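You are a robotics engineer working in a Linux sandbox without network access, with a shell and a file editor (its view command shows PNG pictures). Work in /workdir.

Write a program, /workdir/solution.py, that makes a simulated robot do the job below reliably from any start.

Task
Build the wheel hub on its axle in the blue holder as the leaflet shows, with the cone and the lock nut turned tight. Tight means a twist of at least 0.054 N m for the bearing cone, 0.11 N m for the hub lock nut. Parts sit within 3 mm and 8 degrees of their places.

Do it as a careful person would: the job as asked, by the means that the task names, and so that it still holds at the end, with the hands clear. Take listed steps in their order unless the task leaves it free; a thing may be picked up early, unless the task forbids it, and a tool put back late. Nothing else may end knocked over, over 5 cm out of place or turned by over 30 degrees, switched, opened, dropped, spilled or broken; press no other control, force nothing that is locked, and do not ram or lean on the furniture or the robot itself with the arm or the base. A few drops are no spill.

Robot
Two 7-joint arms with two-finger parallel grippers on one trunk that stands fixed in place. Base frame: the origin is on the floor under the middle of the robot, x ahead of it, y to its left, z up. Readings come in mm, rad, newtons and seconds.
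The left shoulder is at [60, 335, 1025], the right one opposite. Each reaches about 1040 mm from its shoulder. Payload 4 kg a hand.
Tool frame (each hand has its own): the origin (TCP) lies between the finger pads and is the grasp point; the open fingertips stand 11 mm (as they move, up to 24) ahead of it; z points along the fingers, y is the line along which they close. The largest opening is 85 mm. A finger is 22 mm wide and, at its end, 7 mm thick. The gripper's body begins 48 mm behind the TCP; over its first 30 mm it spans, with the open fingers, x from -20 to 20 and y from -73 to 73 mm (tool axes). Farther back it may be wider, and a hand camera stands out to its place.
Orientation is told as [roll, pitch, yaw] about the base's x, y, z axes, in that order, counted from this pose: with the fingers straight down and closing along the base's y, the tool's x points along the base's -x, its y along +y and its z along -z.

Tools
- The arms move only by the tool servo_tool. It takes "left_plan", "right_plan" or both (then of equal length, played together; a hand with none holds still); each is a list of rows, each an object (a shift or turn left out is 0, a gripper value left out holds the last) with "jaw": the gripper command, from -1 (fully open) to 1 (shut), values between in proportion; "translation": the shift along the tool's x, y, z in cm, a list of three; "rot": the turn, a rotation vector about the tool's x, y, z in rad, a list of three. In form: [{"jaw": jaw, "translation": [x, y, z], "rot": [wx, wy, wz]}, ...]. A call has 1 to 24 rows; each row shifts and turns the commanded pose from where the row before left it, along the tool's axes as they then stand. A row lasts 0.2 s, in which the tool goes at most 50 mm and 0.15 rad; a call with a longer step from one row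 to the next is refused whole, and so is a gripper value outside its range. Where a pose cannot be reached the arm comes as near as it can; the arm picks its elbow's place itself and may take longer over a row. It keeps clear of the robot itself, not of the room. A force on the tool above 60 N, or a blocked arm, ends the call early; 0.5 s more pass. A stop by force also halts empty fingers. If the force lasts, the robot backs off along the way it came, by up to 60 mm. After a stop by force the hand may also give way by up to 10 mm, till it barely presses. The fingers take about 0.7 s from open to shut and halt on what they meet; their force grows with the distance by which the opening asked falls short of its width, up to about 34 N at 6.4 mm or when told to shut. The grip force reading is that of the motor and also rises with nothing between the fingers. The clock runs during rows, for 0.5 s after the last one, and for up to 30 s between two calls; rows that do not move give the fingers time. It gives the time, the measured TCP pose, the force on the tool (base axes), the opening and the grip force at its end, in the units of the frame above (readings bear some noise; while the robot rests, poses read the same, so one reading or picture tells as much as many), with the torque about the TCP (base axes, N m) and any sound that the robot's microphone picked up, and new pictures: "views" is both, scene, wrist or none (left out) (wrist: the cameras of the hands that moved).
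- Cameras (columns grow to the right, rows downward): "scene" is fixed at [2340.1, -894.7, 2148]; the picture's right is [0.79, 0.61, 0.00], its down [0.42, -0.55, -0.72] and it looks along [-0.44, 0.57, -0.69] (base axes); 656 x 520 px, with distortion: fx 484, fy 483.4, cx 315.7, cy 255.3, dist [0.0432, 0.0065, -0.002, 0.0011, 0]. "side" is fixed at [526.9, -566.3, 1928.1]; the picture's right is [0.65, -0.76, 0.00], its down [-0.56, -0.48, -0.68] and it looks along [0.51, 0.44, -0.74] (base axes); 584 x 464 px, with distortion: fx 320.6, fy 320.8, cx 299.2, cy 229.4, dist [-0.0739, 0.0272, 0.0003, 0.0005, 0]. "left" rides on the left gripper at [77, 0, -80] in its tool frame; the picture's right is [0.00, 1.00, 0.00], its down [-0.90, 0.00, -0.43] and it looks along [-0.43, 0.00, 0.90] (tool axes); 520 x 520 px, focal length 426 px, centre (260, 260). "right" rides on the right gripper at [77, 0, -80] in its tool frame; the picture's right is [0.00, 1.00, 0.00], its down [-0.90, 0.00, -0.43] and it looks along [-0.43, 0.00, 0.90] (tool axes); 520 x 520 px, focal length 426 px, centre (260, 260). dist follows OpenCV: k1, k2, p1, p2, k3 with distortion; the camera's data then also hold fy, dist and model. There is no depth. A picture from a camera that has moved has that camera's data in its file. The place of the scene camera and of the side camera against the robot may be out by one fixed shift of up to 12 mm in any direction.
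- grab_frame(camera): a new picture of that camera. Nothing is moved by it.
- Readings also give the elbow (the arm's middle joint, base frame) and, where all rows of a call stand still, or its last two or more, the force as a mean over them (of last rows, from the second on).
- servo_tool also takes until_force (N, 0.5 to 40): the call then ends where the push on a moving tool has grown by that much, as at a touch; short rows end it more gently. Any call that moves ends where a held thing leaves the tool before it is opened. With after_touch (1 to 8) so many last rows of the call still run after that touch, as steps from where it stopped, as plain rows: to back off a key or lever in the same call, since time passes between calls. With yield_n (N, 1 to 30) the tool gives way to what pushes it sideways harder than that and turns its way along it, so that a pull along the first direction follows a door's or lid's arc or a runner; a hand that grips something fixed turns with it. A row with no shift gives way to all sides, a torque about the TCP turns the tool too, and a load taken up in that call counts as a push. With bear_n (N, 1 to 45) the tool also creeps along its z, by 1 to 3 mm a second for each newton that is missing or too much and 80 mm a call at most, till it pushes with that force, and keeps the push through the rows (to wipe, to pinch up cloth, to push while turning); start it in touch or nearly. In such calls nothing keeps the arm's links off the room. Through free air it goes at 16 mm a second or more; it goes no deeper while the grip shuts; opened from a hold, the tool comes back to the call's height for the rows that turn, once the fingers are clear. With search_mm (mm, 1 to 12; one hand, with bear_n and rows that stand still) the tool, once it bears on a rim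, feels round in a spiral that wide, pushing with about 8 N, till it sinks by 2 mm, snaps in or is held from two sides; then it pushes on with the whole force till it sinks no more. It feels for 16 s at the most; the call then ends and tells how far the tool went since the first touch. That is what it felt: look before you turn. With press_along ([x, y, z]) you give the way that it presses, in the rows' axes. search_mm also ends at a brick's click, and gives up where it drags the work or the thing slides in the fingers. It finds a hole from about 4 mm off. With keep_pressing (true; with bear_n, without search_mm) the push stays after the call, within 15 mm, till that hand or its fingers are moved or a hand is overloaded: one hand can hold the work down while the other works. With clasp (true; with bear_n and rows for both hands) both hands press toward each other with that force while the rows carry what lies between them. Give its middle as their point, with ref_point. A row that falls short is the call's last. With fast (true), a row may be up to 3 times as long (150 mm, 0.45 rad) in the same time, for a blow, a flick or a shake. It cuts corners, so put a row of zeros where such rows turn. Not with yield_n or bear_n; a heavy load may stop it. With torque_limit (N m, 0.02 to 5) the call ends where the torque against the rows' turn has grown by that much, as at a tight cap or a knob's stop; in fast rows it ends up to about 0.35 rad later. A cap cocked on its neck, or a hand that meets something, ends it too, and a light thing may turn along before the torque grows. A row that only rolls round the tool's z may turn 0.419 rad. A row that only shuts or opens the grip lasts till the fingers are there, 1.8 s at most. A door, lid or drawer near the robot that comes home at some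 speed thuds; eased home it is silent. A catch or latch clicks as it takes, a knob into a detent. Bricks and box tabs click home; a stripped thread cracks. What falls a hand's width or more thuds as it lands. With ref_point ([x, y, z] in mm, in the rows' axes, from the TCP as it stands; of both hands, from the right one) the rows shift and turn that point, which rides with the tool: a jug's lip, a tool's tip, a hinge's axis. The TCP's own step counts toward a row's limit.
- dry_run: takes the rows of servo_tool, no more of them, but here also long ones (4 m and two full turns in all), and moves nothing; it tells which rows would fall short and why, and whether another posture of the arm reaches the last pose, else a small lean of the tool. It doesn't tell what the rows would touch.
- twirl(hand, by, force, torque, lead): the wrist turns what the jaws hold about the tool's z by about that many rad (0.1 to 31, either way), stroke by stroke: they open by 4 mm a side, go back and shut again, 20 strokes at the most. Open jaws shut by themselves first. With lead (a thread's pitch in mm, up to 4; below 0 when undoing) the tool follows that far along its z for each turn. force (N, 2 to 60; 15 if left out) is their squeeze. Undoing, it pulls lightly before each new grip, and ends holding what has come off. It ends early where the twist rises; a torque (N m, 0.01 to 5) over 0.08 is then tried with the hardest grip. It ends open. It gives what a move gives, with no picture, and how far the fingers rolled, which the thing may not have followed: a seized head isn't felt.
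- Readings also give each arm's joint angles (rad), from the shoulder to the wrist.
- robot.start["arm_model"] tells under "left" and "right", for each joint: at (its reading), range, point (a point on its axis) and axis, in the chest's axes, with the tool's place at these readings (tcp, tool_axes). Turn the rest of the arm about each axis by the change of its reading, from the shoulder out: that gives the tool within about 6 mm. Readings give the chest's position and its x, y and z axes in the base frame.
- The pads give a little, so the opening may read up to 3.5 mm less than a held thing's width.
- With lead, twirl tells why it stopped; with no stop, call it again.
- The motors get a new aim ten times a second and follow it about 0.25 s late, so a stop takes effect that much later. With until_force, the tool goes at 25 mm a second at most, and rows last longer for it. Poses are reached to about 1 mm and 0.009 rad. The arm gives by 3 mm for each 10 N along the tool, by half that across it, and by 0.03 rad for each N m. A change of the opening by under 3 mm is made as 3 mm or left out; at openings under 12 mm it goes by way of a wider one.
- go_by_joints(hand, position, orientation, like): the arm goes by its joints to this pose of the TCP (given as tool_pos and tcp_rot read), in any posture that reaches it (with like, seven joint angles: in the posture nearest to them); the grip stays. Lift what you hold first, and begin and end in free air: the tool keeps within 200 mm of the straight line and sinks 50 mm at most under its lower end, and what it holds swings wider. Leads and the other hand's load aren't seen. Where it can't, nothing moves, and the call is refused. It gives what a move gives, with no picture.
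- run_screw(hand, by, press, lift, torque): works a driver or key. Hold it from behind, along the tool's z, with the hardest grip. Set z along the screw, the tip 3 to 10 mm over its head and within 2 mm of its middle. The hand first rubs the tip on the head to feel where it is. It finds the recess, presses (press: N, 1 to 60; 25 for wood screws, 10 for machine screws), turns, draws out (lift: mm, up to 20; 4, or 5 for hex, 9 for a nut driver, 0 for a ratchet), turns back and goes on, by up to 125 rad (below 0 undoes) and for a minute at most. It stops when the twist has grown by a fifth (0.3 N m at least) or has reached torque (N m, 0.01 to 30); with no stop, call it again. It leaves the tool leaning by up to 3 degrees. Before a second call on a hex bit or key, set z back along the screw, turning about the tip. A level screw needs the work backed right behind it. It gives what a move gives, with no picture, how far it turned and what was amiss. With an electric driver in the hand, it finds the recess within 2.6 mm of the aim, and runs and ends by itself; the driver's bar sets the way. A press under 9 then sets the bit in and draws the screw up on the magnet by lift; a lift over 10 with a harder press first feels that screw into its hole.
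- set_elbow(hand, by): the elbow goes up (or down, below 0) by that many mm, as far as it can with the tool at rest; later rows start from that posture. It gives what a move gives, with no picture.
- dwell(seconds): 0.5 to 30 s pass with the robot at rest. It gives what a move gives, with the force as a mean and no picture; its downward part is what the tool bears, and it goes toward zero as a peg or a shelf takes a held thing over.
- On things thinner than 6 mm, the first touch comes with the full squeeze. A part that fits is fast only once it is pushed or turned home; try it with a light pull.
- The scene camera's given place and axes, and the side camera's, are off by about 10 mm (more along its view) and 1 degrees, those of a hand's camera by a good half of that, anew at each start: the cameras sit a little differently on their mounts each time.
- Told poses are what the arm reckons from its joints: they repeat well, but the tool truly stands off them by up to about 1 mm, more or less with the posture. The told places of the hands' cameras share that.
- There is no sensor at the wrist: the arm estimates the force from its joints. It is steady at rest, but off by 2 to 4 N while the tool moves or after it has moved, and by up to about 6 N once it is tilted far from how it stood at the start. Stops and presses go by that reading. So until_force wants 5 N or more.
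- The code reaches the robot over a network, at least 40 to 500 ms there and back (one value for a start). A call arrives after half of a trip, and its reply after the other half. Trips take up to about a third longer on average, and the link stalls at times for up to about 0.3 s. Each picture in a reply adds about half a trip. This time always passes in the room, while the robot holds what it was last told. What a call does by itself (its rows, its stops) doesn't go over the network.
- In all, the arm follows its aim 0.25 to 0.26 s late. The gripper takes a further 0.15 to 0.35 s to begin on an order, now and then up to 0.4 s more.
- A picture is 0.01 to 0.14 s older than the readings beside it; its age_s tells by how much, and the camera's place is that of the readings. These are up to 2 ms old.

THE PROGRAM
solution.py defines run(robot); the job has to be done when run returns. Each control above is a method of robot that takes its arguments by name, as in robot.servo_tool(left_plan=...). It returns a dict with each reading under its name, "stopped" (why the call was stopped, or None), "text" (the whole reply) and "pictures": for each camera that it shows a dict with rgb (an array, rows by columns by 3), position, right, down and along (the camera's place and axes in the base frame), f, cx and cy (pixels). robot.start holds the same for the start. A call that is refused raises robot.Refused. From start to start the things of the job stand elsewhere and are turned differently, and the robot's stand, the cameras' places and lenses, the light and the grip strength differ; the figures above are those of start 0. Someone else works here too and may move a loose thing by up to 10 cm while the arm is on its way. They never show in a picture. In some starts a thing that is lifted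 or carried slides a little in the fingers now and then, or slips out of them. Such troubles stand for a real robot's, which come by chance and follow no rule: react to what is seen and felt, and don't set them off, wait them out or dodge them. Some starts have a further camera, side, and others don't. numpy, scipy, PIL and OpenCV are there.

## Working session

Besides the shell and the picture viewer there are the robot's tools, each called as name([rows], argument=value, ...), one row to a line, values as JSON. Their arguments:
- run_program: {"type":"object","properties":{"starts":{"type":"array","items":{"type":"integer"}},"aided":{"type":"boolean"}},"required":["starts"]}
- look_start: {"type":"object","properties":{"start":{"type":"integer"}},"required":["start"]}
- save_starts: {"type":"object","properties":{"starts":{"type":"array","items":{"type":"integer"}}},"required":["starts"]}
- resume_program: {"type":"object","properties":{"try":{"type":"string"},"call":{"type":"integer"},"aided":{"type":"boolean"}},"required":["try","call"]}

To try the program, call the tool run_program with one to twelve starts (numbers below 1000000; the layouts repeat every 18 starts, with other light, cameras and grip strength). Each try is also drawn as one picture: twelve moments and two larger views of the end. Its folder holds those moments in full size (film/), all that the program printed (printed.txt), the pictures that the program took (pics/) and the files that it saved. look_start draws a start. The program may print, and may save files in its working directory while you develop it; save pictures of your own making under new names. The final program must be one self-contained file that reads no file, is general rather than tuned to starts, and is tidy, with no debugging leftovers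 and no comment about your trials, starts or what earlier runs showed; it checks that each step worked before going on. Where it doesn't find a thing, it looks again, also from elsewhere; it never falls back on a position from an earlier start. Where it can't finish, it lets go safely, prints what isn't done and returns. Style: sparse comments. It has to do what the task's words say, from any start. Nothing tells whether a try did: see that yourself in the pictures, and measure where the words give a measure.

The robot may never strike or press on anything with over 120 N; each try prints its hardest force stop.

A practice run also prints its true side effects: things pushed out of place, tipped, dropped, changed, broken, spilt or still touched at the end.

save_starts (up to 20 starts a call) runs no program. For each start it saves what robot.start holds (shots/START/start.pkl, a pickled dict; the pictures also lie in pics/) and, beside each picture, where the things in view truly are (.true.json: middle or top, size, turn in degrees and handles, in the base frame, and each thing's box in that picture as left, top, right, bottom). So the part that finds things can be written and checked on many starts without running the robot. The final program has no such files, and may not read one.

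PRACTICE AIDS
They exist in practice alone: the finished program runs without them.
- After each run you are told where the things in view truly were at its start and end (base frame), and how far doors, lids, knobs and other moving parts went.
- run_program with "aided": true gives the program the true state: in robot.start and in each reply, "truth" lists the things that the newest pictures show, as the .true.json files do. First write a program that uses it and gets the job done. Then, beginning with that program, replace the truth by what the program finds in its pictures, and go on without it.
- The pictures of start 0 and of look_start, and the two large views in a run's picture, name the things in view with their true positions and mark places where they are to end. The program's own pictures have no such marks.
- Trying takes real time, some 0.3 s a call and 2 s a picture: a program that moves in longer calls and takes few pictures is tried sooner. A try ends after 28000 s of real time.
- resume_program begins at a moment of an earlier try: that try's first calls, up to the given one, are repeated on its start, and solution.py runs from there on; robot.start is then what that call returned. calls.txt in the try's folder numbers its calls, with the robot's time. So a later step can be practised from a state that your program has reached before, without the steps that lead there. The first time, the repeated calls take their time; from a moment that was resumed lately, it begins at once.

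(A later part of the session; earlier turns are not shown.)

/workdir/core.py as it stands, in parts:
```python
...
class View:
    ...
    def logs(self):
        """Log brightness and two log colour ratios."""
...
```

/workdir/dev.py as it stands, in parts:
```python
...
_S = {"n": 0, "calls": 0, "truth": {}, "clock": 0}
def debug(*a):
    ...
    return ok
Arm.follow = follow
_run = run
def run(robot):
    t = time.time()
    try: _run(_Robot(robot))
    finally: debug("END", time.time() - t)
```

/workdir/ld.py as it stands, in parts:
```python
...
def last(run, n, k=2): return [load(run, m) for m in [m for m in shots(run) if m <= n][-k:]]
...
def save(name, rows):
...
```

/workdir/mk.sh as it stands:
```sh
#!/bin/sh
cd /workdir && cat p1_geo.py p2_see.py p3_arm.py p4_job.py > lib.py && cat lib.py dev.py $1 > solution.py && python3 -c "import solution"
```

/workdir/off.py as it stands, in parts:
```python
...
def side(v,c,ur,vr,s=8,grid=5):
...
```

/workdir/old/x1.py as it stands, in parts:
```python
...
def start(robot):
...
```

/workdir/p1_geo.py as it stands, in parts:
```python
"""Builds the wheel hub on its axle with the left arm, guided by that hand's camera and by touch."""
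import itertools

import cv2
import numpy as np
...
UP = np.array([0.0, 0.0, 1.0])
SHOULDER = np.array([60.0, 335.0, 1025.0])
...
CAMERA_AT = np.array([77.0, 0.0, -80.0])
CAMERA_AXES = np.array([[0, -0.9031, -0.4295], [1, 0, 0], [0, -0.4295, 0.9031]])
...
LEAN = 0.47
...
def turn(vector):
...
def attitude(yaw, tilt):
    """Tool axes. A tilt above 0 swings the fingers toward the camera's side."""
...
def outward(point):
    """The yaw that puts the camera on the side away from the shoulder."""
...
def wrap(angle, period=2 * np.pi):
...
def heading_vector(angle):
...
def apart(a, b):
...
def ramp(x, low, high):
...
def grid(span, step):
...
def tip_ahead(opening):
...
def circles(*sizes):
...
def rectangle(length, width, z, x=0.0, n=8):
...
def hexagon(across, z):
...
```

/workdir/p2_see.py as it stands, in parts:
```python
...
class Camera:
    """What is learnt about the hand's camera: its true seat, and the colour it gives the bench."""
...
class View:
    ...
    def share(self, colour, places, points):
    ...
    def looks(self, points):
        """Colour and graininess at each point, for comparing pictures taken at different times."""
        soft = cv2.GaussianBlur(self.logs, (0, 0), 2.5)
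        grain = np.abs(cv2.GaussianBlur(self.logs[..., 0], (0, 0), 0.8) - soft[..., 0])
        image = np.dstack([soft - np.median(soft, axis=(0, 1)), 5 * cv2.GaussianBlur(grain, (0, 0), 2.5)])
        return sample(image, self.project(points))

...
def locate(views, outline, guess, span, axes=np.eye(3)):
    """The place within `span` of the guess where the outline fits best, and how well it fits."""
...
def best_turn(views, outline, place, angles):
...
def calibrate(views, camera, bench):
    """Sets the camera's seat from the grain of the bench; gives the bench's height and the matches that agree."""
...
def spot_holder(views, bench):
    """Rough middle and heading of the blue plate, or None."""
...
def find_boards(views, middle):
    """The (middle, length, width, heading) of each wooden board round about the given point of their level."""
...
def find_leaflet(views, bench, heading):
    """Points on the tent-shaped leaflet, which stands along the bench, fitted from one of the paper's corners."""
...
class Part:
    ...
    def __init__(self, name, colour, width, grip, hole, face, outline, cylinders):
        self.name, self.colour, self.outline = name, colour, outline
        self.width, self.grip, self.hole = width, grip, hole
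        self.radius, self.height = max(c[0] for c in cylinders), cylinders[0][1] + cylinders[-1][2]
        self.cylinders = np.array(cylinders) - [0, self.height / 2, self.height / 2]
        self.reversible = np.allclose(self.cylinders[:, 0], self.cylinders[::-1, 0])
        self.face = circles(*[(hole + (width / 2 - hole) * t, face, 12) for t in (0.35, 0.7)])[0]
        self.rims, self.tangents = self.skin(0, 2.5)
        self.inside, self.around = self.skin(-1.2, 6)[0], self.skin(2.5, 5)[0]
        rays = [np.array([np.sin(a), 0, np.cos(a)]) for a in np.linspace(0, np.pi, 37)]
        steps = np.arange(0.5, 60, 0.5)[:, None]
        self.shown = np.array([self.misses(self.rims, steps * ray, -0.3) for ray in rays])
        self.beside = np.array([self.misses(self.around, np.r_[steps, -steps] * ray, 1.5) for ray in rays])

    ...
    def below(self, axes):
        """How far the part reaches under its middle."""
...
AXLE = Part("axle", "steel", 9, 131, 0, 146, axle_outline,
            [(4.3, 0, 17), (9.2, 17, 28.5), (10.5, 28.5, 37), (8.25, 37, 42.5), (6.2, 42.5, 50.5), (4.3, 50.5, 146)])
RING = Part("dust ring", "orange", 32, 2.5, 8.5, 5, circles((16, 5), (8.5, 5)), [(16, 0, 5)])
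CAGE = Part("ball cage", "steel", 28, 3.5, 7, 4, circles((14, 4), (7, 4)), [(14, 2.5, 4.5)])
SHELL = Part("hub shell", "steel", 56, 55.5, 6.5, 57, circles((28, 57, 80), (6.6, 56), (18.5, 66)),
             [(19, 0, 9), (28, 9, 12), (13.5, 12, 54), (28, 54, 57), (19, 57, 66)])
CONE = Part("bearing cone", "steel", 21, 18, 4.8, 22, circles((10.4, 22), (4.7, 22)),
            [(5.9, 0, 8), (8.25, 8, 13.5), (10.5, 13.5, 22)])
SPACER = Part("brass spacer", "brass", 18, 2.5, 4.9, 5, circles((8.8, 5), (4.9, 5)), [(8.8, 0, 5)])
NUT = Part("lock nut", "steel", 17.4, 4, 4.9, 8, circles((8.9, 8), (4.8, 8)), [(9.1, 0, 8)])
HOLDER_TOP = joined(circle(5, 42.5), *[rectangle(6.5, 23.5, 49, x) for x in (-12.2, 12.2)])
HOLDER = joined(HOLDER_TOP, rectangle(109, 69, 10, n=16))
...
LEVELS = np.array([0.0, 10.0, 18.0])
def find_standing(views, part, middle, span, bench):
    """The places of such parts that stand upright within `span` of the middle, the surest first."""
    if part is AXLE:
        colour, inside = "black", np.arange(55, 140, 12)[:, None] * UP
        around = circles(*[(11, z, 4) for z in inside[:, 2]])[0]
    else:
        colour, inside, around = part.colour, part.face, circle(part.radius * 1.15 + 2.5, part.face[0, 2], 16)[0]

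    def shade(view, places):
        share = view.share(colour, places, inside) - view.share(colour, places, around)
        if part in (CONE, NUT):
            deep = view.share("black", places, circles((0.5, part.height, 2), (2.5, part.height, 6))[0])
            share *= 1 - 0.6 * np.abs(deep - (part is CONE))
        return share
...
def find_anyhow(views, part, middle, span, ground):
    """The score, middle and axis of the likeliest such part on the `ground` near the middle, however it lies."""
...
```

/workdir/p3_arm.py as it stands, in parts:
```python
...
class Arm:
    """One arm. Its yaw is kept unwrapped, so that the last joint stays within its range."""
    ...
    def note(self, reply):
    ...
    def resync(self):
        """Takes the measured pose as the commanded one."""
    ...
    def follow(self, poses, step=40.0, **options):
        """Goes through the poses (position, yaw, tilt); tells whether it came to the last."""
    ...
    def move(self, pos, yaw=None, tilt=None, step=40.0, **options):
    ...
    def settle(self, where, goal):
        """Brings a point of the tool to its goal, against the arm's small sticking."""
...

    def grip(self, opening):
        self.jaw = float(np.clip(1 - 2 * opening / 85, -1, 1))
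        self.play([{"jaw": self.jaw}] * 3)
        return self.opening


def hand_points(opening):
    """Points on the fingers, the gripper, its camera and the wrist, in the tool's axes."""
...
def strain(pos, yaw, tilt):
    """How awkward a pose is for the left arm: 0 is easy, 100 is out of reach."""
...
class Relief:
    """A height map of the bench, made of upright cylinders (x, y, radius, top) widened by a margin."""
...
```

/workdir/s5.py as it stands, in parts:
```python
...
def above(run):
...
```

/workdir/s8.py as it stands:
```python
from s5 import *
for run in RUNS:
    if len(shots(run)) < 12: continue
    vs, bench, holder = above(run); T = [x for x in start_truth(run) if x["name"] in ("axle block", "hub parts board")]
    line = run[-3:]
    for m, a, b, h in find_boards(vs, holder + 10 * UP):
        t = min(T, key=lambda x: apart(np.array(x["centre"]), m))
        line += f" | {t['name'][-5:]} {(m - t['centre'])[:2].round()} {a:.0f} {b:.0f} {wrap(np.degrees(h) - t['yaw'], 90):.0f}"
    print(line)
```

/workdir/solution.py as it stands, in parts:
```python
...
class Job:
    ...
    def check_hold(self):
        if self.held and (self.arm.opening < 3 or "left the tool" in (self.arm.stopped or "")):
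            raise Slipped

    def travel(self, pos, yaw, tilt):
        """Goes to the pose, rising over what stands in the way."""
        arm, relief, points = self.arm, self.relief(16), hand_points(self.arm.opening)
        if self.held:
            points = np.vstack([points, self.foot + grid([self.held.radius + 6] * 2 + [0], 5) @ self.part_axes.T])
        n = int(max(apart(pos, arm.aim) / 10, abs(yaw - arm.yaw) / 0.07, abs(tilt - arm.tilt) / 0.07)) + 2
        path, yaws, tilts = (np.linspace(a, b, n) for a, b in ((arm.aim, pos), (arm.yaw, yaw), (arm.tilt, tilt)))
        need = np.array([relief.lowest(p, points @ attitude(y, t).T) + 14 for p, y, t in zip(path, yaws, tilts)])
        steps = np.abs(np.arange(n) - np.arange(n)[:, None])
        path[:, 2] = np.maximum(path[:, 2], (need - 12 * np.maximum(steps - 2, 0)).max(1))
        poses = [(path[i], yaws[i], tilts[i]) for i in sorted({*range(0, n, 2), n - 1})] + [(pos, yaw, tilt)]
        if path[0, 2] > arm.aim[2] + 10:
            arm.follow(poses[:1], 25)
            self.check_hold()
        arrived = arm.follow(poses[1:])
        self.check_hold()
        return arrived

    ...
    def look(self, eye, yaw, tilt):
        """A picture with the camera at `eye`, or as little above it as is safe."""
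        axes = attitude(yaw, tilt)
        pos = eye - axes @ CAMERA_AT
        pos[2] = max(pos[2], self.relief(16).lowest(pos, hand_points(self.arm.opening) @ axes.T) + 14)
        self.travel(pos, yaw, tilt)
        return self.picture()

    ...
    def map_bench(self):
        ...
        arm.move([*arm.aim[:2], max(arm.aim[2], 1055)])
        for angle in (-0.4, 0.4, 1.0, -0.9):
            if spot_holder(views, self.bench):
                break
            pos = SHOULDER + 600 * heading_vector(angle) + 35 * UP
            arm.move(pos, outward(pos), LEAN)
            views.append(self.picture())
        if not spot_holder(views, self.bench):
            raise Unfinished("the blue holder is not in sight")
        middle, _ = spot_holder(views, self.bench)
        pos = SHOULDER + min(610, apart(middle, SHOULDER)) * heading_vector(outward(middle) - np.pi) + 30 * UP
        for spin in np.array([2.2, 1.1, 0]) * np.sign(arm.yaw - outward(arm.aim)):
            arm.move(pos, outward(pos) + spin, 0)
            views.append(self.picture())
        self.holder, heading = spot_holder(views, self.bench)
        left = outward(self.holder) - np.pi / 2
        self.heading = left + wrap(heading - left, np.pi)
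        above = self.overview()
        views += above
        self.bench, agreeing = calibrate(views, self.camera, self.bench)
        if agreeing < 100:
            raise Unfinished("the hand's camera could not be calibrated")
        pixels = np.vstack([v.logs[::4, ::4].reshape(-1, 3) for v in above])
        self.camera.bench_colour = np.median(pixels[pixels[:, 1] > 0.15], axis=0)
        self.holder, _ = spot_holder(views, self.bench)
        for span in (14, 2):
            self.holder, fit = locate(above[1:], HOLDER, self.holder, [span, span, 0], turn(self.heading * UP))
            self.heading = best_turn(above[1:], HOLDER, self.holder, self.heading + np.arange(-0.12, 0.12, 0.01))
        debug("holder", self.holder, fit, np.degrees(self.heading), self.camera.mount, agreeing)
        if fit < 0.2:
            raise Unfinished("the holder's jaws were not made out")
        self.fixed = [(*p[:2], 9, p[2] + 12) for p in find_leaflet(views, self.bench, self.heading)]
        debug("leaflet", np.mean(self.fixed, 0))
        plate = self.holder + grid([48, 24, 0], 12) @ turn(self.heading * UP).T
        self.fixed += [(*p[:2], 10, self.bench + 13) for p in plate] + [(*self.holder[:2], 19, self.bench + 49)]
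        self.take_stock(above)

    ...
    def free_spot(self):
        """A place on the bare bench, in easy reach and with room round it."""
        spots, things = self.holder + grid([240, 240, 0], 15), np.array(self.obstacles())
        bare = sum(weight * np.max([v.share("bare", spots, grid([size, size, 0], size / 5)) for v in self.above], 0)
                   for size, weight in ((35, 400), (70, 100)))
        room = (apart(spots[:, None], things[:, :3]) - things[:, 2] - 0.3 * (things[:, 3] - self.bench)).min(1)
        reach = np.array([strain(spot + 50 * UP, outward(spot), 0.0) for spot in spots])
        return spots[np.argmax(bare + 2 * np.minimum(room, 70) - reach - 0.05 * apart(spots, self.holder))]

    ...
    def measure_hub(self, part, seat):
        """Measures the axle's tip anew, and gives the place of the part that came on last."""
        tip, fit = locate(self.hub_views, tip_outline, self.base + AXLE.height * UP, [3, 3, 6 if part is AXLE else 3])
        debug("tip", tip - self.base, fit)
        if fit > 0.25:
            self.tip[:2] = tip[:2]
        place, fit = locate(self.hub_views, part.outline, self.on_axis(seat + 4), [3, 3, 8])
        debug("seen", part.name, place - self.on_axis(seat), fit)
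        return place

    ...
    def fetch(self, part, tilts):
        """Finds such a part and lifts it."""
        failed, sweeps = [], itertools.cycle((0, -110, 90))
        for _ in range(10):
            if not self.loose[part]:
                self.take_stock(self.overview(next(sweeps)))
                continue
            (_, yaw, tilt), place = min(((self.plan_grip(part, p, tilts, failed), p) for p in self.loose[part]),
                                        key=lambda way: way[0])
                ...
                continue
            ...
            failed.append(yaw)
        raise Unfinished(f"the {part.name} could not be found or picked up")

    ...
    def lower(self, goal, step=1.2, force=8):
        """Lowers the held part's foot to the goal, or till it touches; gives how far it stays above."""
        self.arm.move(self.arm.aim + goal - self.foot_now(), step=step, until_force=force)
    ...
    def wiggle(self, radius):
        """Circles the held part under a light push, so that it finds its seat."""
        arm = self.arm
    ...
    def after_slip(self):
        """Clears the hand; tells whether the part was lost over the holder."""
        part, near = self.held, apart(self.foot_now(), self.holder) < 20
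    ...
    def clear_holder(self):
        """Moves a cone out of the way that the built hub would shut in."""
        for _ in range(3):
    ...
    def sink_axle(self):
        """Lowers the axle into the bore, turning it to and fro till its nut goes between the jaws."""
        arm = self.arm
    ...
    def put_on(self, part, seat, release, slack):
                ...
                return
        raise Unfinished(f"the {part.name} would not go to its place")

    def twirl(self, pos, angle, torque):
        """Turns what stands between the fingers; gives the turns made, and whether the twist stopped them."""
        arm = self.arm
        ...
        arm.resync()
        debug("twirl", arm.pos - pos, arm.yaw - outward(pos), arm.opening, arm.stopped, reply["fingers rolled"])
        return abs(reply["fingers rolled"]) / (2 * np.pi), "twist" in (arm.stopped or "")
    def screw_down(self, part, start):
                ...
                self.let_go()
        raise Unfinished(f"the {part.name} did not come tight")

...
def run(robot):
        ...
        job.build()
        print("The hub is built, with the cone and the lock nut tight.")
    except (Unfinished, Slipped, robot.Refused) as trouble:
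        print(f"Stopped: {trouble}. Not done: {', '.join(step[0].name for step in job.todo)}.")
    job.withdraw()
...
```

```bash
cd /workdir && sed -i 's/t = min(T, key/t = min(T or [dict(name="?????",centre=[0,0,0],yaw=0)], key/' s8.py && python3 s8.py
```

```text
rt3 | block [1. 2.] 73 71 1 | board [-0.  4.] 163 162 -0 | board [ 134. -188.] 28 104 12
rt1 | block [-210.   52.] 72 120 0 | block [3. 1.] 71 72 0 | board [0. 1.] 161 162 -0 | board [ 171. -112.] 110 35 19
t12 | block [-1. -1.] 71 70 0 | board [-1.  1.] 162 160 -1
t16 | block [1. 1.] 72 70 -2 | board [0. 2.] 162 162 -0
rt5 | ????? [700. 215.] 72 71 -22 | ????? [739. -98.] 161 162 20 | ????? [ 787. -327.] 26 102 0
100 | block [ 0. -1.] 68 70 0 | block [  95. -358.] 161 162 7
101 | block [3. 0.] 72 71 0 | board [2. 1.] 163 162 0 | board [  96. -201.] 26 110 7
102 | block [ 1. -1.] 72 70 3 | board [-1.  1.] 162 158 -1
103 | block [ 2. -0.] 70 73 0 | block [ 345. -122.] 162 162 22 | block [ 566. -221.] 130 34 4
105 | block [0. 1.] 71 73 0 | board [232. -37.] 99 35 5 | board [-2.  1.] 160 162 -0
107 | block [ 1. -2.] 73 70 2 | board [-0. -1.] 162 161 0
108 | block [1. 1.] 71 72 -1 | board [-0.  2.] 162 160 0
110 | block [ 0. -2.] 72 71 0 | board [-2. -1.] 160 162 -1 | board [ 105. -197.] 26 108 -2
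112 | block [17.  3.] 55 91 -42 | board [-0. -0.] 160 162 -1 | board [ 142. -212.] 26 110 -12
114 | block [2. 1.] 71 71 1 | board [1. 3.] 162 161 0
t14 | block [3. 1.] 70 73 -2 | board [269. -52.] 93 35 30 | board [ 1. -0.] 162 163 -0
200 | block [ 0. -0.] 73 72 0 | board [0. 1.] 159 162 -0
201 | block [ 3. -2.] 73 70 2 | board [1. 0.] 162 161 -0 | board [ 140. -192.] 26 118 12
203 | ????? [699. 214.] 72 70 -22 | ????? [738. -99.] 161 161 20 | ????? [ 789. -328.] 26 108 0
205 | block [-0.  1.] 69 71 -1 | board [259. -21.] 107 35 5 | board [-2.  1.] 160 162 -1
206 | block [5. 2.] 63 71 -2 | board [1. 1.] 162 161 -0
210 | block [ 7. -1.] 70 60 3 | board [ 0. -0.] 162 158 -1
211 | block [-0. -1.] 70 71 0 | block [ 342. -124.] 160 161 22 | block [ 549. -239.] 88 34 7
213 | block [3. 1.] 71 73 -1 | board [235. -38.] 96 37 3 | board [1. 0.] 161 161 -0
```

```bash
cd /workdir && cat > p4_job.py <<'E'

# The job

# Each step: the part, the height of its foot over the axle's lower end once it is on, the height at which
# the fingers let it go, and how much too high it may then show.
STEPS = [(AXLE, 0, 0, 2.5), (RING, 37, 37, 3), (CAGE, 42.5, 47, 6), (SHELL, 39.7, 39.7, 3), (CAGE, 96, 110.5, 15),
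         (RING, 103, 111.5, 15), (CONE, 99, 99, 9), (SPACER, 117, 122.5, 4), (NUT, 128, 128, 4)]
# The turns that bring a part home at 1 mm a turn, the twist that is asked for, and the least that will do.
THREADS = {CONE: (4, 0.14, 0.085), NUT: (6, 0.18, 0.13)}
# What it costs to hold a part upright at each of these tilts: for the holder, far down the axle, or near its tip.
TILTS = [-3.2, -0.5, -0.25, 0, 0.25, LEAN, 0.65, 1.6, 1.8, 3.2]
STEEP = [400, 100, 30, 0, 15, 30, 35, 45, 100, 400]
DEEP = [400, 110, 70, 40, 45, 0, 20, 60, 110, 400]
SHALLOW = [400, 70, 25, 10, 5, 0, 4, 40, 80, 400]

Grasp = namedtuple("Grasp", "cost pos yaw tilt axis")


class Unfinished(Exception):
    pass


class Slipped(Exception):
    pass


class Item:
    """A loose part: where its middle is, and which way its axis points."""

    def __init__(self, part, middle, axis=UP):
        self.part, self.middle, self.axis = part, middle, axis

    def cylinders(self):
        part, rise = self.part, self.part.radius * np.hypot(*self.axis[:2])
        steps = np.linspace(-0.5, 0.5, int(part.height / 10) + 2)[:, None] * part.height
        return [(x, y, part.radius, z + rise) for x, y, z in self.middle + steps * self.axis]


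def standing(part, foot):
    return Item(part, foot + part.height / 2 * UP)


def slab(middle, length, width, heading):
    points = grid([length / 2 - 5, width / 2 - 5, 0], 5)
    points[:, :2] *= [length / 2 - 5, width / 2 - 5] / np.maximum(points[:, :2].max(0), 1)
    return [(x, y, 5, z) for x, y, z in middle + points @ turn(heading * UP).T]


class Job:
    def __init__(self, robot):
        self.robot, self.arm, self.camera = robot, Arm(robot, "left"), Camera()
        self.bench, self.todo, self.held = 750.0, list(STEPS), None
        self.fixed, self.boards, self.pegs, self.stack, self.loose = [], [], [], [], []
        # Once a part has been missed or dropped, parts are no longer taken to stand upright.
        self.upset = False

    # Getting about

    def obstacles(self, without=None):
        pegs = [peg for peg in self.pegs if not without or apart(np.array(peg[:3]), without.middle) > 3]
        return self.fixed + self.boards + pegs + [c for item in self.loose if item is not without for c in item.cylinders()]

    def relief(self, margin, without=None):
        return Relief(self.obstacles(without) + self.stack, self.bench, margin)

    def riding(self):
        """Points on the hand and on what it holds, in the tool's axes."""
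        points = hand_points(self.arm.opening)
        if not self.held:
            return points
        return np.vstack([points, self.foot + (self.held.around + self.held.height / 2 * UP) @ self.part_axes.T])

    def easy_yaw(self, point, goal, tilt, about):
        """A yaw near `about` at which a point of the tool is at the goal with little strain and room round the hand."""
        relief, points = Relief(self.obstacles(), self.bench, 15), hand_points(self.arm.opening)

        def cost(yaw):
            axes = attitude(yaw, tilt)
            pos = goal - axes @ point
            return strain(pos, yaw, tilt) + 3 * abs(yaw - about) + 2 * max(0, relief.depth(pos + points @ axes.T))

        return min([about, *outward(goal) + np.arange(-2, 2.01, 0.25)], key=cost)

    def check_hold(self):
        if self.held and (self.arm.opening < 3 or "left the tool" in (self.arm.stopped or "")):
            raise Slipped

    def travel(self, pos, yaw, tilt):
        """Goes to the pose, rising over what stands in the way."""
        if self.arm.wound_up():
            self.unwind()
        return self.pass_over(pos, yaw, tilt)

    def pass_over(self, pos, yaw, tilt):
        arm, relief, points = self.arm, self.relief(16), self.riding()
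        n = int(max(apart(pos, arm.aim) / 10, abs(yaw - arm.yaw) / 0.07, abs(tilt - arm.tilt) / 0.07)) + 2
        path, yaws, tilts = (np.linspace(a, b, n) for a, b in ((arm.aim, pos), (arm.yaw, yaw), (arm.tilt, tilt)))
        need = [p[2] + relief.depth(p + points @ attitude(y, t).T) + 14 for p, y, t in zip(path, yaws, tilts)]
        steps = np.abs(np.arange(n) - np.arange(n)[:, None])
        path[:, 2] = np.maximum(path[:, 2], (need - 12 * np.maximum(steps - 2, 0)).max(1))
        poses = [(path[i], yaws[i], tilts[i]) for i in sorted({*range(0, n, 2), n - 1})] + [(pos, yaw, tilt)]
        if path[0, 2] > arm.aim[2] + 10:
            arm.follow(poses[:1], 25)
            self.check_hold()
        arrived = arm.follow(poses[1:])
        self.check_hold()
        return arrived

    def unwind(self):
        """Brings the arm's joints back from near their ends, high over the bench."""
        pos = SHOULDER + 560 * heading_vector(outward(self.holder) - np.pi - 0.2) + 60 * UP
        debug("UNWIND", np.array(self.arm.joints))
        self.arm.move([*self.arm.aim[:2], max(self.arm.aim[2], pos[2])], step=25)
        self.pass_over(pos, self.arm.yaw, self.arm.tilt)
        self.arm.unwind(pos)
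        self.check_hold()

    def picture(self):
        return View(self.robot.grab_frame(camera="left")["pictures"]["left"], self.camera, self.arm.opening)

    def look(self, eye, yaw, tilt):
        """A picture with the camera at `eye`, or as little above it as is safe."""
        axes = attitude(yaw, tilt)
        pos = eye - axes @ CAMERA_AT
        pos[2] += max(0, self.relief(16).depth(pos + self.riding() @ axes.T) + 14)
        self.travel(pos, yaw, tilt)
        return self.picture()

    def inspect(self, target, yaw, tilt, distance=170, shifts=((40, 45), (40, -45))):
        """Close pictures of a point, with the camera shifted back and to the side."""
        axes = attitude(yaw, tilt)
        eye = target - axes @ CAMERA_AXES[:, 2] * distance
        return [self.look(eye + turn(yaw * UP) @ [back * tilt / LEAN, side, 0], yaw, tilt) for back, side in shifts]

    # Finding things

    def overview(self, across=0):
        self.arm.grip(85)
        self.above = []
        for along in (270, 110, -50, -210):
            eye = self.holder + turn(self.heading * UP) @ [along, across, 410 - 0.4 * abs(across)]
            self.above.append(self.look(eye, outward(eye), LEAN))

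    def find_holder(self):
        """Sees roughly where the holder is; gives the pictures."""
        arm = self.arm
        views = [View(self.robot.start["pictures"]["left"], self.camera, arm.opening)]
        arm.move([*arm.aim[:2], max(arm.aim[2], 1055)])
        for angle in (-0.4, 0.4, 1.0, -0.9):
            if spot_holder(views, self.bench):
                break
            pos = SHOULDER + 600 * heading_vector(angle) + 35 * UP
            arm.move(pos, outward(pos), LEAN)
            views.append(self.picture())
        if not spot_holder(views, self.bench):
            raise Unfinished("the blue holder is not in sight")
        middle, _ = spot_holder(views, self.bench)
        pos = SHOULDER + min(610, apart(middle, SHOULDER)) * heading_vector(outward(middle) - np.pi) + 30 * UP
        for spin in np.array([2.2, 1.1, 0]) * np.sign(arm.yaw - outward(arm.aim)):
            arm.move(pos, outward(pos) + spin, 0)
            views.append(self.picture())
        self.holder, heading = spot_holder(views, self.bench)
        left = outward(self.holder) - np.pi / 2
        self.heading = left + wrap(heading - left, np.pi)
        return views

    def map_bench(self):
        views = self.find_holder()
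        self.overview()
        views += self.above
        self.bench, agreeing = calibrate(views, self.camera, self.bench)
        if agreeing < 100:
            raise Unfinished("the hand's camera could not be calibrated")
        pixels = np.vstack([v.logs[::4, ::4].reshape(-1, 3) for v in self.above])
        self.camera.bench_colour = np.median(pixels[pixels[:, 1] > 0.15], axis=0)
        self.holder, _ = spot_holder(views, self.bench)
        for span in (14, 2):
            self.holder, fit = locate(self.above[1:], HOLDER, self.holder, [span, span, 0], turn(self.heading * UP))
            self.heading = best_turn(self.above[1:], HOLDER, self.holder, self.heading + np.arange(-0.12, 0.12, 0.01))
        debug("holder", self.holder, fit, np.degrees(self.heading), self.camera.mount, agreeing)
        if fit < 0.2:
            raise Unfinished("the holder's jaws were not made out")
        self.fixed = [(x, y, 9, z + 12) for x, y, z in find_leaflet(views, self.bench, self.heading)]
        self.fixed += slab(self.holder + 10 * UP, 110, 70, self.heading) + [(*self.holder[:2], 19, self.bench + 49)]
        for bolt in itertools.product((-45, 45), (-25, 25), [0]):
            self.fixed.append((*(self.holder + turn(self.heading * UP) @ bolt)[:2], 5.5, self.bench + 13))
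        self.take_stock()

    def wanted(self, part):
        return sum(step[0] is part for step in self.todo)

    def take_stock(self, lost=None):
        """Maps the boards and the parts that stand upright, favouring the places where they were before."""
        self.boards = [c for board in find_boards(self.above, self.holder + 10 * UP) for c in slab(*board)]
        fixed, before, self.loose = Relief(self.fixed, self.bench, 3), self.loose, []
        for part in dict.fromkeys(step[0] for step in self.todo):
            places = [p for p in find_standing(self.above, part, self.holder, 420, self.bench)
                      if fixed.depth(p[None]) < 20]
            known = [p for p in places if any(i.part is part and apart(p, i.middle) < 10 for i in before)]
            new = [] if part is lost else [p for p in places if not any(p is q for q in known)]
            self.loose += [standing(part, p) for p in (known + new)[:self.wanted(part)]]
        debug("stock", [(i.part.name, i.middle.round().tolist()) for i in self.loose])

    def ground(self, mistaken, without=None):
        """What a lost part may lie on. It is not looked for where other things are known to be."""
        others = [(x, y, 0.8 * r, z + 15) for item in self.loose if item is not without for x, y, r, z in item.cylinders()]
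        return Relief(self.fixed + self.boards + self.stack + others
                      + [(x, y, 15, self.bench + 200) for x, y, _ in mistaken], self.bench, -2)

    def search(self, part, across, mistaken):
        """Looks over the whole bench for a part that is not where it was; gives the likeliest one in a list."""
        self.upset = True
        self.overview(across)
        if not across:
            self.take_stock(part)
        score, middle, axis = find_anyhow(self.above, part, self.holder, 420, self.ground(mistaken))
        debug("search", part.name, score, middle, axis)
        found = [Item(part, middle, axis)] if score > 0.7 else []
        self.loose += found
        return found

    def free_spot(self):
        """A place on the bare bench, in easy reach and with room round it."""
        spots, things = self.holder + grid([240, 240, 0], 15), np.array(self.obstacles() + self.stack)
        bare = sum(weight * np.max([v.share("bare", spots, grid([size, size, 0], size / 5)) for v in self.above], 0)
                   for size, weight in ((35, 400), (70, 100)))
        room = [(apart(spot, things[:, :3]) - things[:, 2] - 0.3 * (things[:, 3] - self.bench)).min() for spot in spots]
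        reach = [strain(spot + 50 * UP, outward(spot), 0.0) for spot in spots]
        return spots[np.argmax(bare + 2 * np.minimum(room, 70) - reach - 0.05 * apart(spots, self.holder))]

    def close_look(self, item, yaw, tilt, mistaken):
        """Measures the item from near by; gives the pictures, or None if it is not there."""
        part = item.part
        self.arm.grip(max(60, part.width + 24))
        if self.upset:
            distance = 160 + 1.5 * max(part.radius, part.height / 2)
            yaw = self.easy_yaw(CAMERA_AT, item.middle + distance * UP, LEAN, yaw)
            views = self.inspect(item.middle, yaw, LEAN, distance, ((40, 50), (40, -50), (-40, 0)))
            score, middle, axis = find_anyhow(views, part, item.middle, 20, self.ground(mistaken, item))
            debug("lies", part.name, score, middle, axis)
            if score < LEAST_LIKENESS[part]:
                return None
            item.middle, item.axis = middle, -axis if part.reversible and axis[2] < 0 else axis
            foot = middle - part.height / 2 * UP
            if item.axis[2] < 0.99 or np.abs(self.bench + LEVELS - foot[2]).min() > 3:
                return views
        else:
            target = item.middle + (37 if part is AXLE else part.face[0, 2] - part.height / 2) * UP
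            views = self.inspect(target, yaw, tilt, 200 if part is AXLE else 160 + 1.5 * part.radius)
            places = [p for p in find_standing(views, part, item.middle, 40, self.bench) if apart(p, item.middle) < 20]
            if not places:
                return None
            foot = places[0]
        foot[2] = self.bench + LEVELS[np.abs(self.bench + LEVELS - foot[2]).argmin()]
        item.middle, item.axis = locate(views, part.outline, foot, [2.5, 2.5, 0])[0] + part.height / 2 * UP, UP
        return views

    def measure_holder(self):
        self.arm.grip(60)
        views = self.inspect(self.holder + 44 * UP, outward(self.holder), 0.0)
        self.holder, fit = locate(views, HOLDER_TOP, self.holder, [3, 3, 0], turn(self.heading * UP))
        debug("bore", self.holder, fit)
        self.base = self.holder + 27 * UP
        self.tip = self.base + AXLE.height * UP
        self.hub_yaw = self.easy_yaw(np.zeros(3), self.tip, LEAN, outward(self.tip))
        self.view_hub()

    def view_hub(self):
        self.arm.grip(60)
        self.hub_views = self.inspect(self.base + 121 * UP, self.hub_yaw, LEAN, 185)

    def on_axis(self, height):
        return self.base + (self.tip - self.base) * height / AXLE.height

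    def measure_hub(self, part, seat):
        """Measures the axle's tip anew, and gives the place of the part that came on last."""
        tip, fit = locate(self.hub_views, tip_outline, self.base + AXLE.height * UP, [3, 3, 6 if part is AXLE else 3])
        debug("tip", tip - self.base, fit)
        if fit > 0.25:
            self.tip[:2] = tip[:2]
        place, fit = locate(self.hub_views, part.outline, self.on_axis(seat + 4), [3, 3, 8])
        debug("seen", part.name, place - self.on_axis(seat), fit)
        return place

    # Picking up

    def pinches(self, part, tilt):
        """Where the part may lie on the pads, in the tool's axes, and what each place costs. The best comes first."""
        best = np.clip(-3 * tilt / LEAN, -4, 4), {AXLE: 12, SHELL: 11}.get(part, 5)
        across, depth = np.array(list(itertools.product((best[0], -7, 7, -9.6, 9.6), (best[1], 4, 3, 1.8, 1.2)))).T
        costs = (1.5 * abs(across - best[0]) + 2 * (best[1] - depth)
                 + 50 * ramp(np.minimum(depth, 11 - abs(across)), 3.5, 0))
        return np.c_[across, 0 * depth, tip_ahead(part.width) - depth], costs

    def plan_grip(self, item, tilt_costs, failed, flats=None):
        """The best grasp that leaves the part's axis square to the line along which the fingers close."""
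        part, middle = item.part, item.middle
        tight, roomy = self.relief(2, item), self.relief(9, item)
        points = np.vstack([hand_points(part.width + gap) for gap in (0, 14)])
        yaws = outward(middle) + np.arange(-21, 22) * np.pi / 24
        if flats is not None:
            yaws = np.unique(np.round(yaws - wrap(yaws + np.pi / 2 - flats, np.pi / 3), 3))
        elif item.axis is not UP:
            yaws -= wrap(yaws[0] - np.arctan2(item.axis[1], item.axis[0]), np.pi / 24)
        ways = []
        for yaw, tilt, sign in itertools.product(yaws, TILTS[1:7] + [0.9], (1, -1)[:1 + part.reversible]):
            ahead, aside, up = sign * item.axis @ turn(yaw * UP)
            cost = np.interp(wrap(tilt - np.arctan2(ahead, up)), TILTS, tilt_costs) + 400 * max(0, abs(aside) - 0.06)
            cost += strain(middle + (part.grip + 35 - part.height / 2) * UP, yaw, tilt)
            cost += sum(25 * ramp(abs(yaw - other), 0.7, 0.2) for other in failed)
            ways.append((cost, yaw, tilt, sign))
        best = None
        for cost, yaw, tilt, sign in sorted(ways):
            if best and cost > best.cost:
                break
            axes, axis = attitude(yaw, tilt), sign * item.axis
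            for pinch, extra in zip(*self.pinches(part, tilt)):
                pos = middle + (part.grip - part.height / 2) * axis - axes @ pinch
                if not best or cost + extra < best.cost:
                    hand = pos + points @ axes.T
                    extra += np.interp(tight.depth(hand), [-0.6, 3, 100], [0, 80, 400]) + 15 * ramp(roomy.depth(hand), 0, 20)
                    if not best or cost + extra < best.cost:
                        best = Grasp(cost + extra, pos, yaw, tilt, axis)
        return best

    def fetch(self, part, tilt_costs):
        """Finds such a part and lifts it."""
        failed, mistaken, sweeps = [], [], itertools.cycle((0, -110, 90))
        for attempt in range(12):
            items = [item for item in self.loose if item.part is part]
            if not items or attempt == 0 and len(items) < self.wanted(part):
                items = self.search(part, next(sweeps), mistaken)
            if not items:
                continue
            grasp, item = min(((self.plan_grip(i, tilt_costs, failed), i) for i in items), key=lambda way: way[0].cost)
            views = self.close_look(item, grasp.yaw, grasp.tilt, mistaken)
            debug("close", part.name, item.middle, bool(views))
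            if not views:
                self.loose.remove(item)
                mistaken += [item.middle] * self.upset
                continue
            flats = None
            if part is NUT and item.axis is UP:
                flats = best_turn(views, hexagon(17, 4), item.middle, np.arange(0, np.pi / 3, 0.03))
            grasp = self.plan_grip(item, tilt_costs, failed, flats)
            debug("grip", grasp.cost, grasp.yaw - outward(item.middle), grasp.tilt, grasp.axis,
                  (item.middle + (part.grip - part.height / 2) * grasp.axis - grasp.pos) @ attitude(grasp.yaw, grasp.tilt))
            if part is AXLE:
                block = best_turn(views, rectangle(70, 70, -73), item.middle, self.heading + np.arange(-0.78, 0.78, 0.02))
                self.axle_yaw = grasp.yaw + self.heading - block
            if self.take(item, grasp):
                return self.lift(item)
            failed.append(grasp.yaw)
            self.upset = True
        raise Unfinished(f"the {part.name} could not be found or picked up")

    def take(self, item, grasp):
        """Comes down on the item and shuts the fingers; tells whether they hold it."""
        arm, part, (_, pos, yaw, tilt, axis) = self.arm, item.part, grasp
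        hover = pos + (part.below(-axis) - (part.grip - part.height / 2) * axis[2] + 22) * UP
        arm.grip(part.width + 14)
        if not self.travel(hover, yaw, tilt):
            return False
        arm.settle(np.zeros(3), hover)
        arm.move(arm.aim + pos - hover, step=3, until_force=10)
        debug("down", arm.pos - pos, arm.stopped)
        if arm.pos[2] > pos[2] + 3 or not part.width - 4 < arm.grip(0) < part.width + 3:
            debug("missed", arm.opening)
            arm.grip(part.width + 14)
            arm.move(hover, step=10)
            return False
        axes = turn(yaw * UP) @ turn([0, np.arctan2(axis @ heading_vector(yaw), axis[2]), 0])
        self.held, self.part_axes, self.taken = part, arm.axes.T @ axes, grasp
        self.foot = arm.axes.T @ (item.middle + (part.grip - part.height / 2) * axis - part.grip * axes[:, 2] - arm.pos)
        return True

    def take_again(self, part, foot, tilt):
        """Takes hold of a part that is on the axle, or of the axle in the holder."""
        pos = foot + part.grip * UP - attitude(self.hub_yaw, tilt) @ self.pinches(part, tilt)[0][0]
        return self.take(standing(part, foot), Grasp(0, pos, self.hub_yaw, tilt, UP))

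    def lift(self, item):
        arm, part, (x, y, z) = self.arm, item.part, item.middle
        self.loose.remove(item)
        if item.axis is UP and z - part.height / 2 > self.bench + 14:
            self.pegs += [(x, y, part.hole + 3, self.bench + 18), (x, y, part.hole - 1, self.bench + 24)]
        elif item.axis is UP and z - part.height / 2 > self.bench + 5 and part in (AXLE, CONE):
            self.pegs.append((x, y, 11, self.bench + (27 if part is AXLE else 18)))
        arm.follow([(arm.aim + rise * UP, arm.yaw, arm.tilt) for rise in (2, 5, 9, 14, 20, 27, 35)])
        self.check_hold()

    # Handling the held part

    def foot_now(self):
        return self.arm.pos + self.arm.axes @ self.foot

    def upright_tilt(self):
        return np.arctan2(self.part_axes[0, 2], -self.part_axes[2, 2])

    def measure_hold(self):
        """Sees how the part really lies in the fingers; tells whether it was made out."""
        part, view = self.held, self.picture()
        outline = part.rims_from if part.height > 10 else part.outline
        pinch, step = self.foot + self.part_axes[:, 2] * part.grip, 0.02 if part is AXLE else 0.04
        fits = []
        for pitch in step * (np.arange(-42, 43) if part is SHELL and self.upset else np.arange(-15, 16)):
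            axes = turn([0, pitch, 0]) @ self.part_axes
            guess = view.tcp + view.tool_axes @ (pinch - axes[:, 2] * part.grip)
            place, fit = locate([view], outline, guess, [6, 1.2, 6], view.tool_axes @ axes)
            fits.append((fit - 0.25 * min(abs(pitch), 0.25) - 0.006 * np.linalg.norm(place - guess), fit, place, axes, pitch, place - guess))
        _, fit, place, axes, pitch, shift = max(fits, key=lambda f: f[0])
        debug("hold", part.name, fit, pitch, shift, self.arm.opening)
        if fit > 0.2:
            self.foot, self.part_axes = view.tool_axes.T @ (place - view.tcp), axes
        return fit > 0.2

    def carry(self, goal, yaw, tilt):
        return self.travel(goal - attitude(yaw, tilt) @ self.foot, yaw, tilt)

    def lower(self, goal, step=1.2, force=8):
        """Lowers the held part's foot to the goal, or till it touches; gives how far it stays above."""
        self.arm.move(self.arm.aim + goal - self.foot_now(), step=step, until_force=force)
        self.check_hold()
        debug("lower", self.foot_now() - goal, self.foot_now()[2] - self.base[2], bool(self.arm.stopped))
        return self.foot_now()[2] - goal[2]

    def wiggle(self, radius):
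        """Circles the held part under a light push, so that it finds its seat."""
        arm = self.arm
        spiral = [radius * t * heading_vector(4 * np.pi * t) for t in np.linspace(0, 1, 20)] + [np.zeros(3)]
        arm.follow([(arm.aim + s, arm.yaw, arm.tilt) for s in spiral], bear_n=6, press_along=(-UP @ arm.aim_axes).tolist())
        arm.resync()
        self.check_hold()
        debug("wiggle", self.foot_now() - self.base, self.arm.stopped)

    def let_go(self):
        width, self.held = self.held.width, None
        self.arm.grip(width + 14)
        self.arm.move(self.arm.aim + 40 * UP, step=15)

    def set_aside(self):
        """Puts the held part on a free place of the bench, as upright as the hand can; the axle where it was."""
        part, self.upset = self.held, True
        if part is AXLE:
            _, pos, yaw, tilt, _ = self.taken
            self.travel(pos + 30 * UP, yaw, tilt)
        else:
            spot = self.free_spot()
            for _ in range(2):
                tilt = np.clip(self.upright_tilt(), -0.5, 0.9)
                yaw = self.easy_yaw(self.foot, spot + 30 * UP, tilt, outward(spot))
                pos = spot - attitude(yaw, tilt) @ self.foot
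                pos[2] = self.bench - (self.riding() @ attitude(yaw, tilt).T)[:, 2].min()
                self.travel(pos + 20 * UP, yaw, tilt)
                self.measure_hold()
        debug("aside", part.name, pos, tilt, self.upright_tilt())
        self.lower(self.foot_now() + (pos[2] - 7 - self.arm.pos[2]) * UP)
        axis = self.arm.axes @ self.part_axes[:, 2]
        item = Item(part, self.foot_now() + part.height / 2 * axis, axis)
        self.let_go()
        self.loose.append(item)

    def after_slip(self):
        """Clears the hand; tells whether the part was lost over the holder."""
        near = apart(self.foot_now(), self.holder) < 20
        debug("SLIP", self.held.name, self.foot_now(), self.foot_now() - self.base, self.arm.opening)
        self.upset = True
        self.let_go()
        return near

    def engage(self, release):
        """Starts the held part on the axle, or the axle in the bore; tries round about where it stands on a rim."""
        arm, part = self.arm, self.held
        mouth, depth = self.base + 17 * UP if part is AXLE else self.tip, 14 if part is SHELL else 10
        for shift in [np.zeros(3)] * 2 + [r * heading_vector(a * np.pi / 3) for r in (1.8, 3.2) for a in range(6)]:
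            tilt = self.upright_tilt()
            if not TILTS[1] < tilt < TILTS[-2]:
                return False
            yaw = self.easy_yaw(self.foot, self.on_axis(release), tilt, outward(mouth) if part is AXLE else self.hub_yaw)
            if part is AXLE:
                yaw += wrap(self.axle_yaw - yaw, np.pi / 3)
            self.carry(mouth + 20 * UP + 40 * heading_vector(yaw), yaw, tilt)
            if not self.measure_hold():
                return False
            if abs(self.upright_tilt() - tilt) > 0.3:
                continue
            self.carry(mouth + shift + 4 * UP, yaw, self.upright_tilt())
            arm.settle(self.foot, mouth + shift + 3 * UP)
            self.check_hold()
            if self.lower(mouth + shift - depth * UP) < depth - 5:
                return True
            arm.move(arm.aim + 8 * UP, step=4)
            self.check_hold()
        return False

    # The steps

    def clear_holder(self):
        """Moves a cone out of the way that the built hub would shut in."""
        for _ in range(3):
            if any(item.part is CONE and apart(item.middle, self.holder) < 75 for item in self.loose):
                try:
                    self.fetch(CONE, STEEP)
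                    self.set_aside()
                except Slipped:
                    self.after_slip()
                    self.search(CONE, 0, [])

    def sink_axle(self):
        """Lowers the axle into the bore, turning it to and fro till its nut goes between the jaws."""
        arm = self.arm
        for twist in (0.16, 0.16, -0.48, -0.16, -0.16, -0.16, -0.16, -0.16, 0):
            if self.lower(self.base - 3 * UP) < 5.5:
                break
            arm.move(arm.aim + 3 * UP, step=3)
            axes = attitude(arm.yaw + twist, arm.tilt)
            arm.move(arm.aim + (arm.aim_axes - axes) @ self.foot, arm.yaw + twist)
            self.check_hold()

    def slide_down(self, release):
        """Leads the held part down the axle, as far as the hand has room."""
        arm = self.arm
        if abs(arm.tilt - LEAN) > 0.12:
            release = max(release, (90 if arm.tilt < LEAN else 55) - self.held.grip)
        hand = self.on_axis(release) + (hand_points(arm.opening) - self.foot) @ arm.axes.T
        goal = self.on_axis(release + max(0, Relief(self.obstacles(), self.bench, 4).depth(hand) + 5))
        if 100 < release < 115:
            goal[:2] = self.cup[:2]
        if self.foot_now()[2] > goal[2] + 15:
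            self.lower(self.on_axis(goal[2] - self.base[2] + 12), step=4, force=10)
        if self.lower(goal - 2.5 * UP) > 5.5:
            self.wiggle(1.8)

    def put_on(self, part, seat, release, slack):
        before, place = self.hub_views, None
        for _ in range(8):
            sure = False
            try:
                if place is None:
                    self.fetch(part, STEEP if part is AXLE else DEEP if seat + part.grip < 90 else SHALLOW)
                    if not self.engage(release):
                        self.set_aside()
                        continue
                if place is None or self.take_again(part, place, 0.0 if part is AXLE else LEAN):
                    self.sink_axle() if part is AXLE else self.slide_down(release)
                    self.let_go()
                    sure = True
            except Slipped:
                if not self.after_slip():
                    continue
            self.stack.append((*self.base[:2], part.width / 2 + 1, self.base[2] + seat + part.height))
            self.view_hub()
            points = self.on_axis(seat) + (SHAFT if part is AXLE else part.face)
            change = np.median([np.linalg.norm(a.looks(points) - b.looks(points), axis=1)
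                                for a, b in zip(before, self.hub_views)])
            debug("change", change)
            place = self.measure_hub(part, seat) if change > (0.15 if sure else 0.25) else None
            if place is not None and place[2] < self.base[2] + seat + slack:
                if part is SHELL:
                    self.cup = place
                return
        raise Unfinished(f"the {part.name} would not go to its place")

    def twirl(self, pos, angle, torque):
        """Turns what stands between the fingers; gives the turns made, and whether the twist stopped them."""
        arm = self.arm
        arm.move(pos, tilt=0.0, step=8)
        arm.settle(np.zeros(3), pos)
        reply = self.robot.twirl(hand="left", by=angle, lead=float(np.sign(angle)), torque=torque)
        arm.note(reply)
        arm.jaw = 1 - 2 * arm.opening / 85
        arm.resync()
        debug("twirl", arm.pos - pos, arm.yaw - outward(pos), arm.opening, arm.stopped, reply["fingers rolled"])
        return abs(reply["fingers rolled"]) / (2 * np.pi), "twist" in (arm.stopped or "")

    def screw_down(self, part, start):
        arm, (needed, torque, least) = self.arm, THREADS[part]
        seat = start - needed
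        for _ in range(4):
            pos = self.on_axis(seat + part.height - 5.5) + tip_ahead(part.width) * UP
            arm.grip(part.width + 12)
            self.travel(pos + 35 * UP, outward(pos), 0.0)
            total = stops = 0
            while stops < 2 and total < needed + 2.5:
                turns, stopped = self.twirl(pos, 2 * np.pi, torque)
                total, stops = total + max(turns, 0.2), (stops + 1) * stopped
            arm.move(arm.aim + 40 * UP, step=15)
            self.view_hub()
            place = self.measure_hub(part, seat)
            home = place[2] < self.base[2] + seat + 2.2
            if home and stops == 2:
                return
            if home:
                torque = max(least, 0.8 * torque)
            elif self.take_again(part, place, 0.0):
                if stops:
                    self.twirl(arm.aim, -2 * np.pi, 0.25)
                else:
                    self.wiggle(2.5)
                self.let_go()
        raise Unfinished(f"the {part.name} did not come tight")

    def build(self):
        Arm(self.robot, "right").move([380, -450, 1100])
        self.map_bench()
        self.measure_holder()
        self.clear_holder()
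        while self.todo:
            part, seat, release, slack = self.todo[0]
            self.put_on(part, seat, release, slack)
            if part in THREADS:
                self.screw_down(part, seat)
            self.todo.pop(0)

    def withdraw(self):
        try:
            if self.held:
                self.set_aside()
        except Slipped:
            self.after_slip()
        self.arm.move([*self.arm.aim[:2], max(self.arm.aim[2], self.bench + 310)], step=25)


def run(robot):
    job = Job(robot)
    try:
        job.build()
        print("The hub is built, with the cone and the lock nut tight.")
    except (Unfinished, Slipped, robot.Refused) as trouble:
        print(f"Stopped: {trouble}. Not done: {', '.join(step[0].name for step in job.todo)}.")
    job.withdraw()
E
python3 - <<'E'
s=open("p1_geo.py").read()
s=s.replace("import itertools\n","import itertools\nfrom collections import namedtuple\n")
open("p1_geo.py","w").write(s)
s=open("p2_see.py").read()
s=s.replace('''        colour, inside = "black", np.arange(55, 140, 12)[:, None] * UP
        around = circles(*[(11, z, 4) for z in inside[:, 2]])[0]
''','''        colour, inside, around = "black", SHAFT, circles(*[(11, z, 4) for z in SHAFT[:, 2]])[0]
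''').replace('''HOLDER_TOP = joined''','''LEAST_LIKENESS = {AXLE: 0.8, RING: 1.5, CAGE: 1.3, SHELL: 0.9, CONE: 1.2, SPACER: 1.5, NUT: 1.1}
SHAFT = np.arange(55, 140, 12)[:, None] * UP
HOLDER_TOP = joined''')
s=s.replace("self.reversible = np.allclose(self.cylinders[:, 0], self.cylinders[::-1, 0])","self.reversible = [c[0] for c in cylinders] == [c[0] for c in cylinders[::-1]]")
open("p2_see.py","w").write(s)
s=open("p3_arm.py").read()
s=s.replace('''    def grip(self, opening):''','''    def wound_up(self):
        return abs(self.joints[2]) > 2.2 or abs(self.joints[4]) > 2.6 or abs(self.joints[0]) > 2.4

    def unwind(self, pos):
        """Goes by the joints to the plain posture with the fingers down at `pos`."""
        azimuth = outward(pos) - np.pi
        try:
            self.note(self.robot.go_by_joints(hand=self.side, position=pos.tolist(), orientation=[0, 0, wrap(outward(pos))],
                                              like=[-azimuth, 0.4, 0, 1.3, 0, 1.4, 0]))
        except self.robot.Refused as refusal:
            debug("REFUSED", refusal)
        self.resync()

    def grip(self, opening):''')
open("p3_arm.py","w").write(s)
s=open("dev.py").read()
s=s.replace('''Arm.follow = follow
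''','''Arm.follow = follow
_pass = Job.pass_over
def pass_over(self, *a):
    ok = _pass(self, *a); _S.setdefault("j", []).append([_S["calls"], *self.arm.joints])
    return ok
Job.pass_over = pass_over
''').replace('''    finally: debug("END", time.time() - t)''','''    finally:
        j = np.array(_S.get("j", [[0] * 8])); np.save("joints.npy", j)
        import resource
        debug("END", time.time() - t, j.min(0)[1:], j.max(0)[1:], resource.getrusage(0).ru_maxrss // 1024)''')
open("dev.py","w").write(s)
E
time ./mk.sh; grep -n "cache" p2_see.py
```

```text
34:        self.cache = {}
52:        if blur not in self.cache:
54:            self.cache[blur] = [cv2.Sobel(image, -1, i, 1 - i, scale=np.hypot(blur, 1) * 2.5 / 8) for i in (1, 0)]
55:        return self.cache[blur]
72:        if colour not in self.cache:
74:            self.cache[colour] = np.float32(COLOURS[colour](*channels) * self.clear)
75:        return self.cache[colour]
real	0m0.542s
user	0m0.653s
sys	0m0.052s
```

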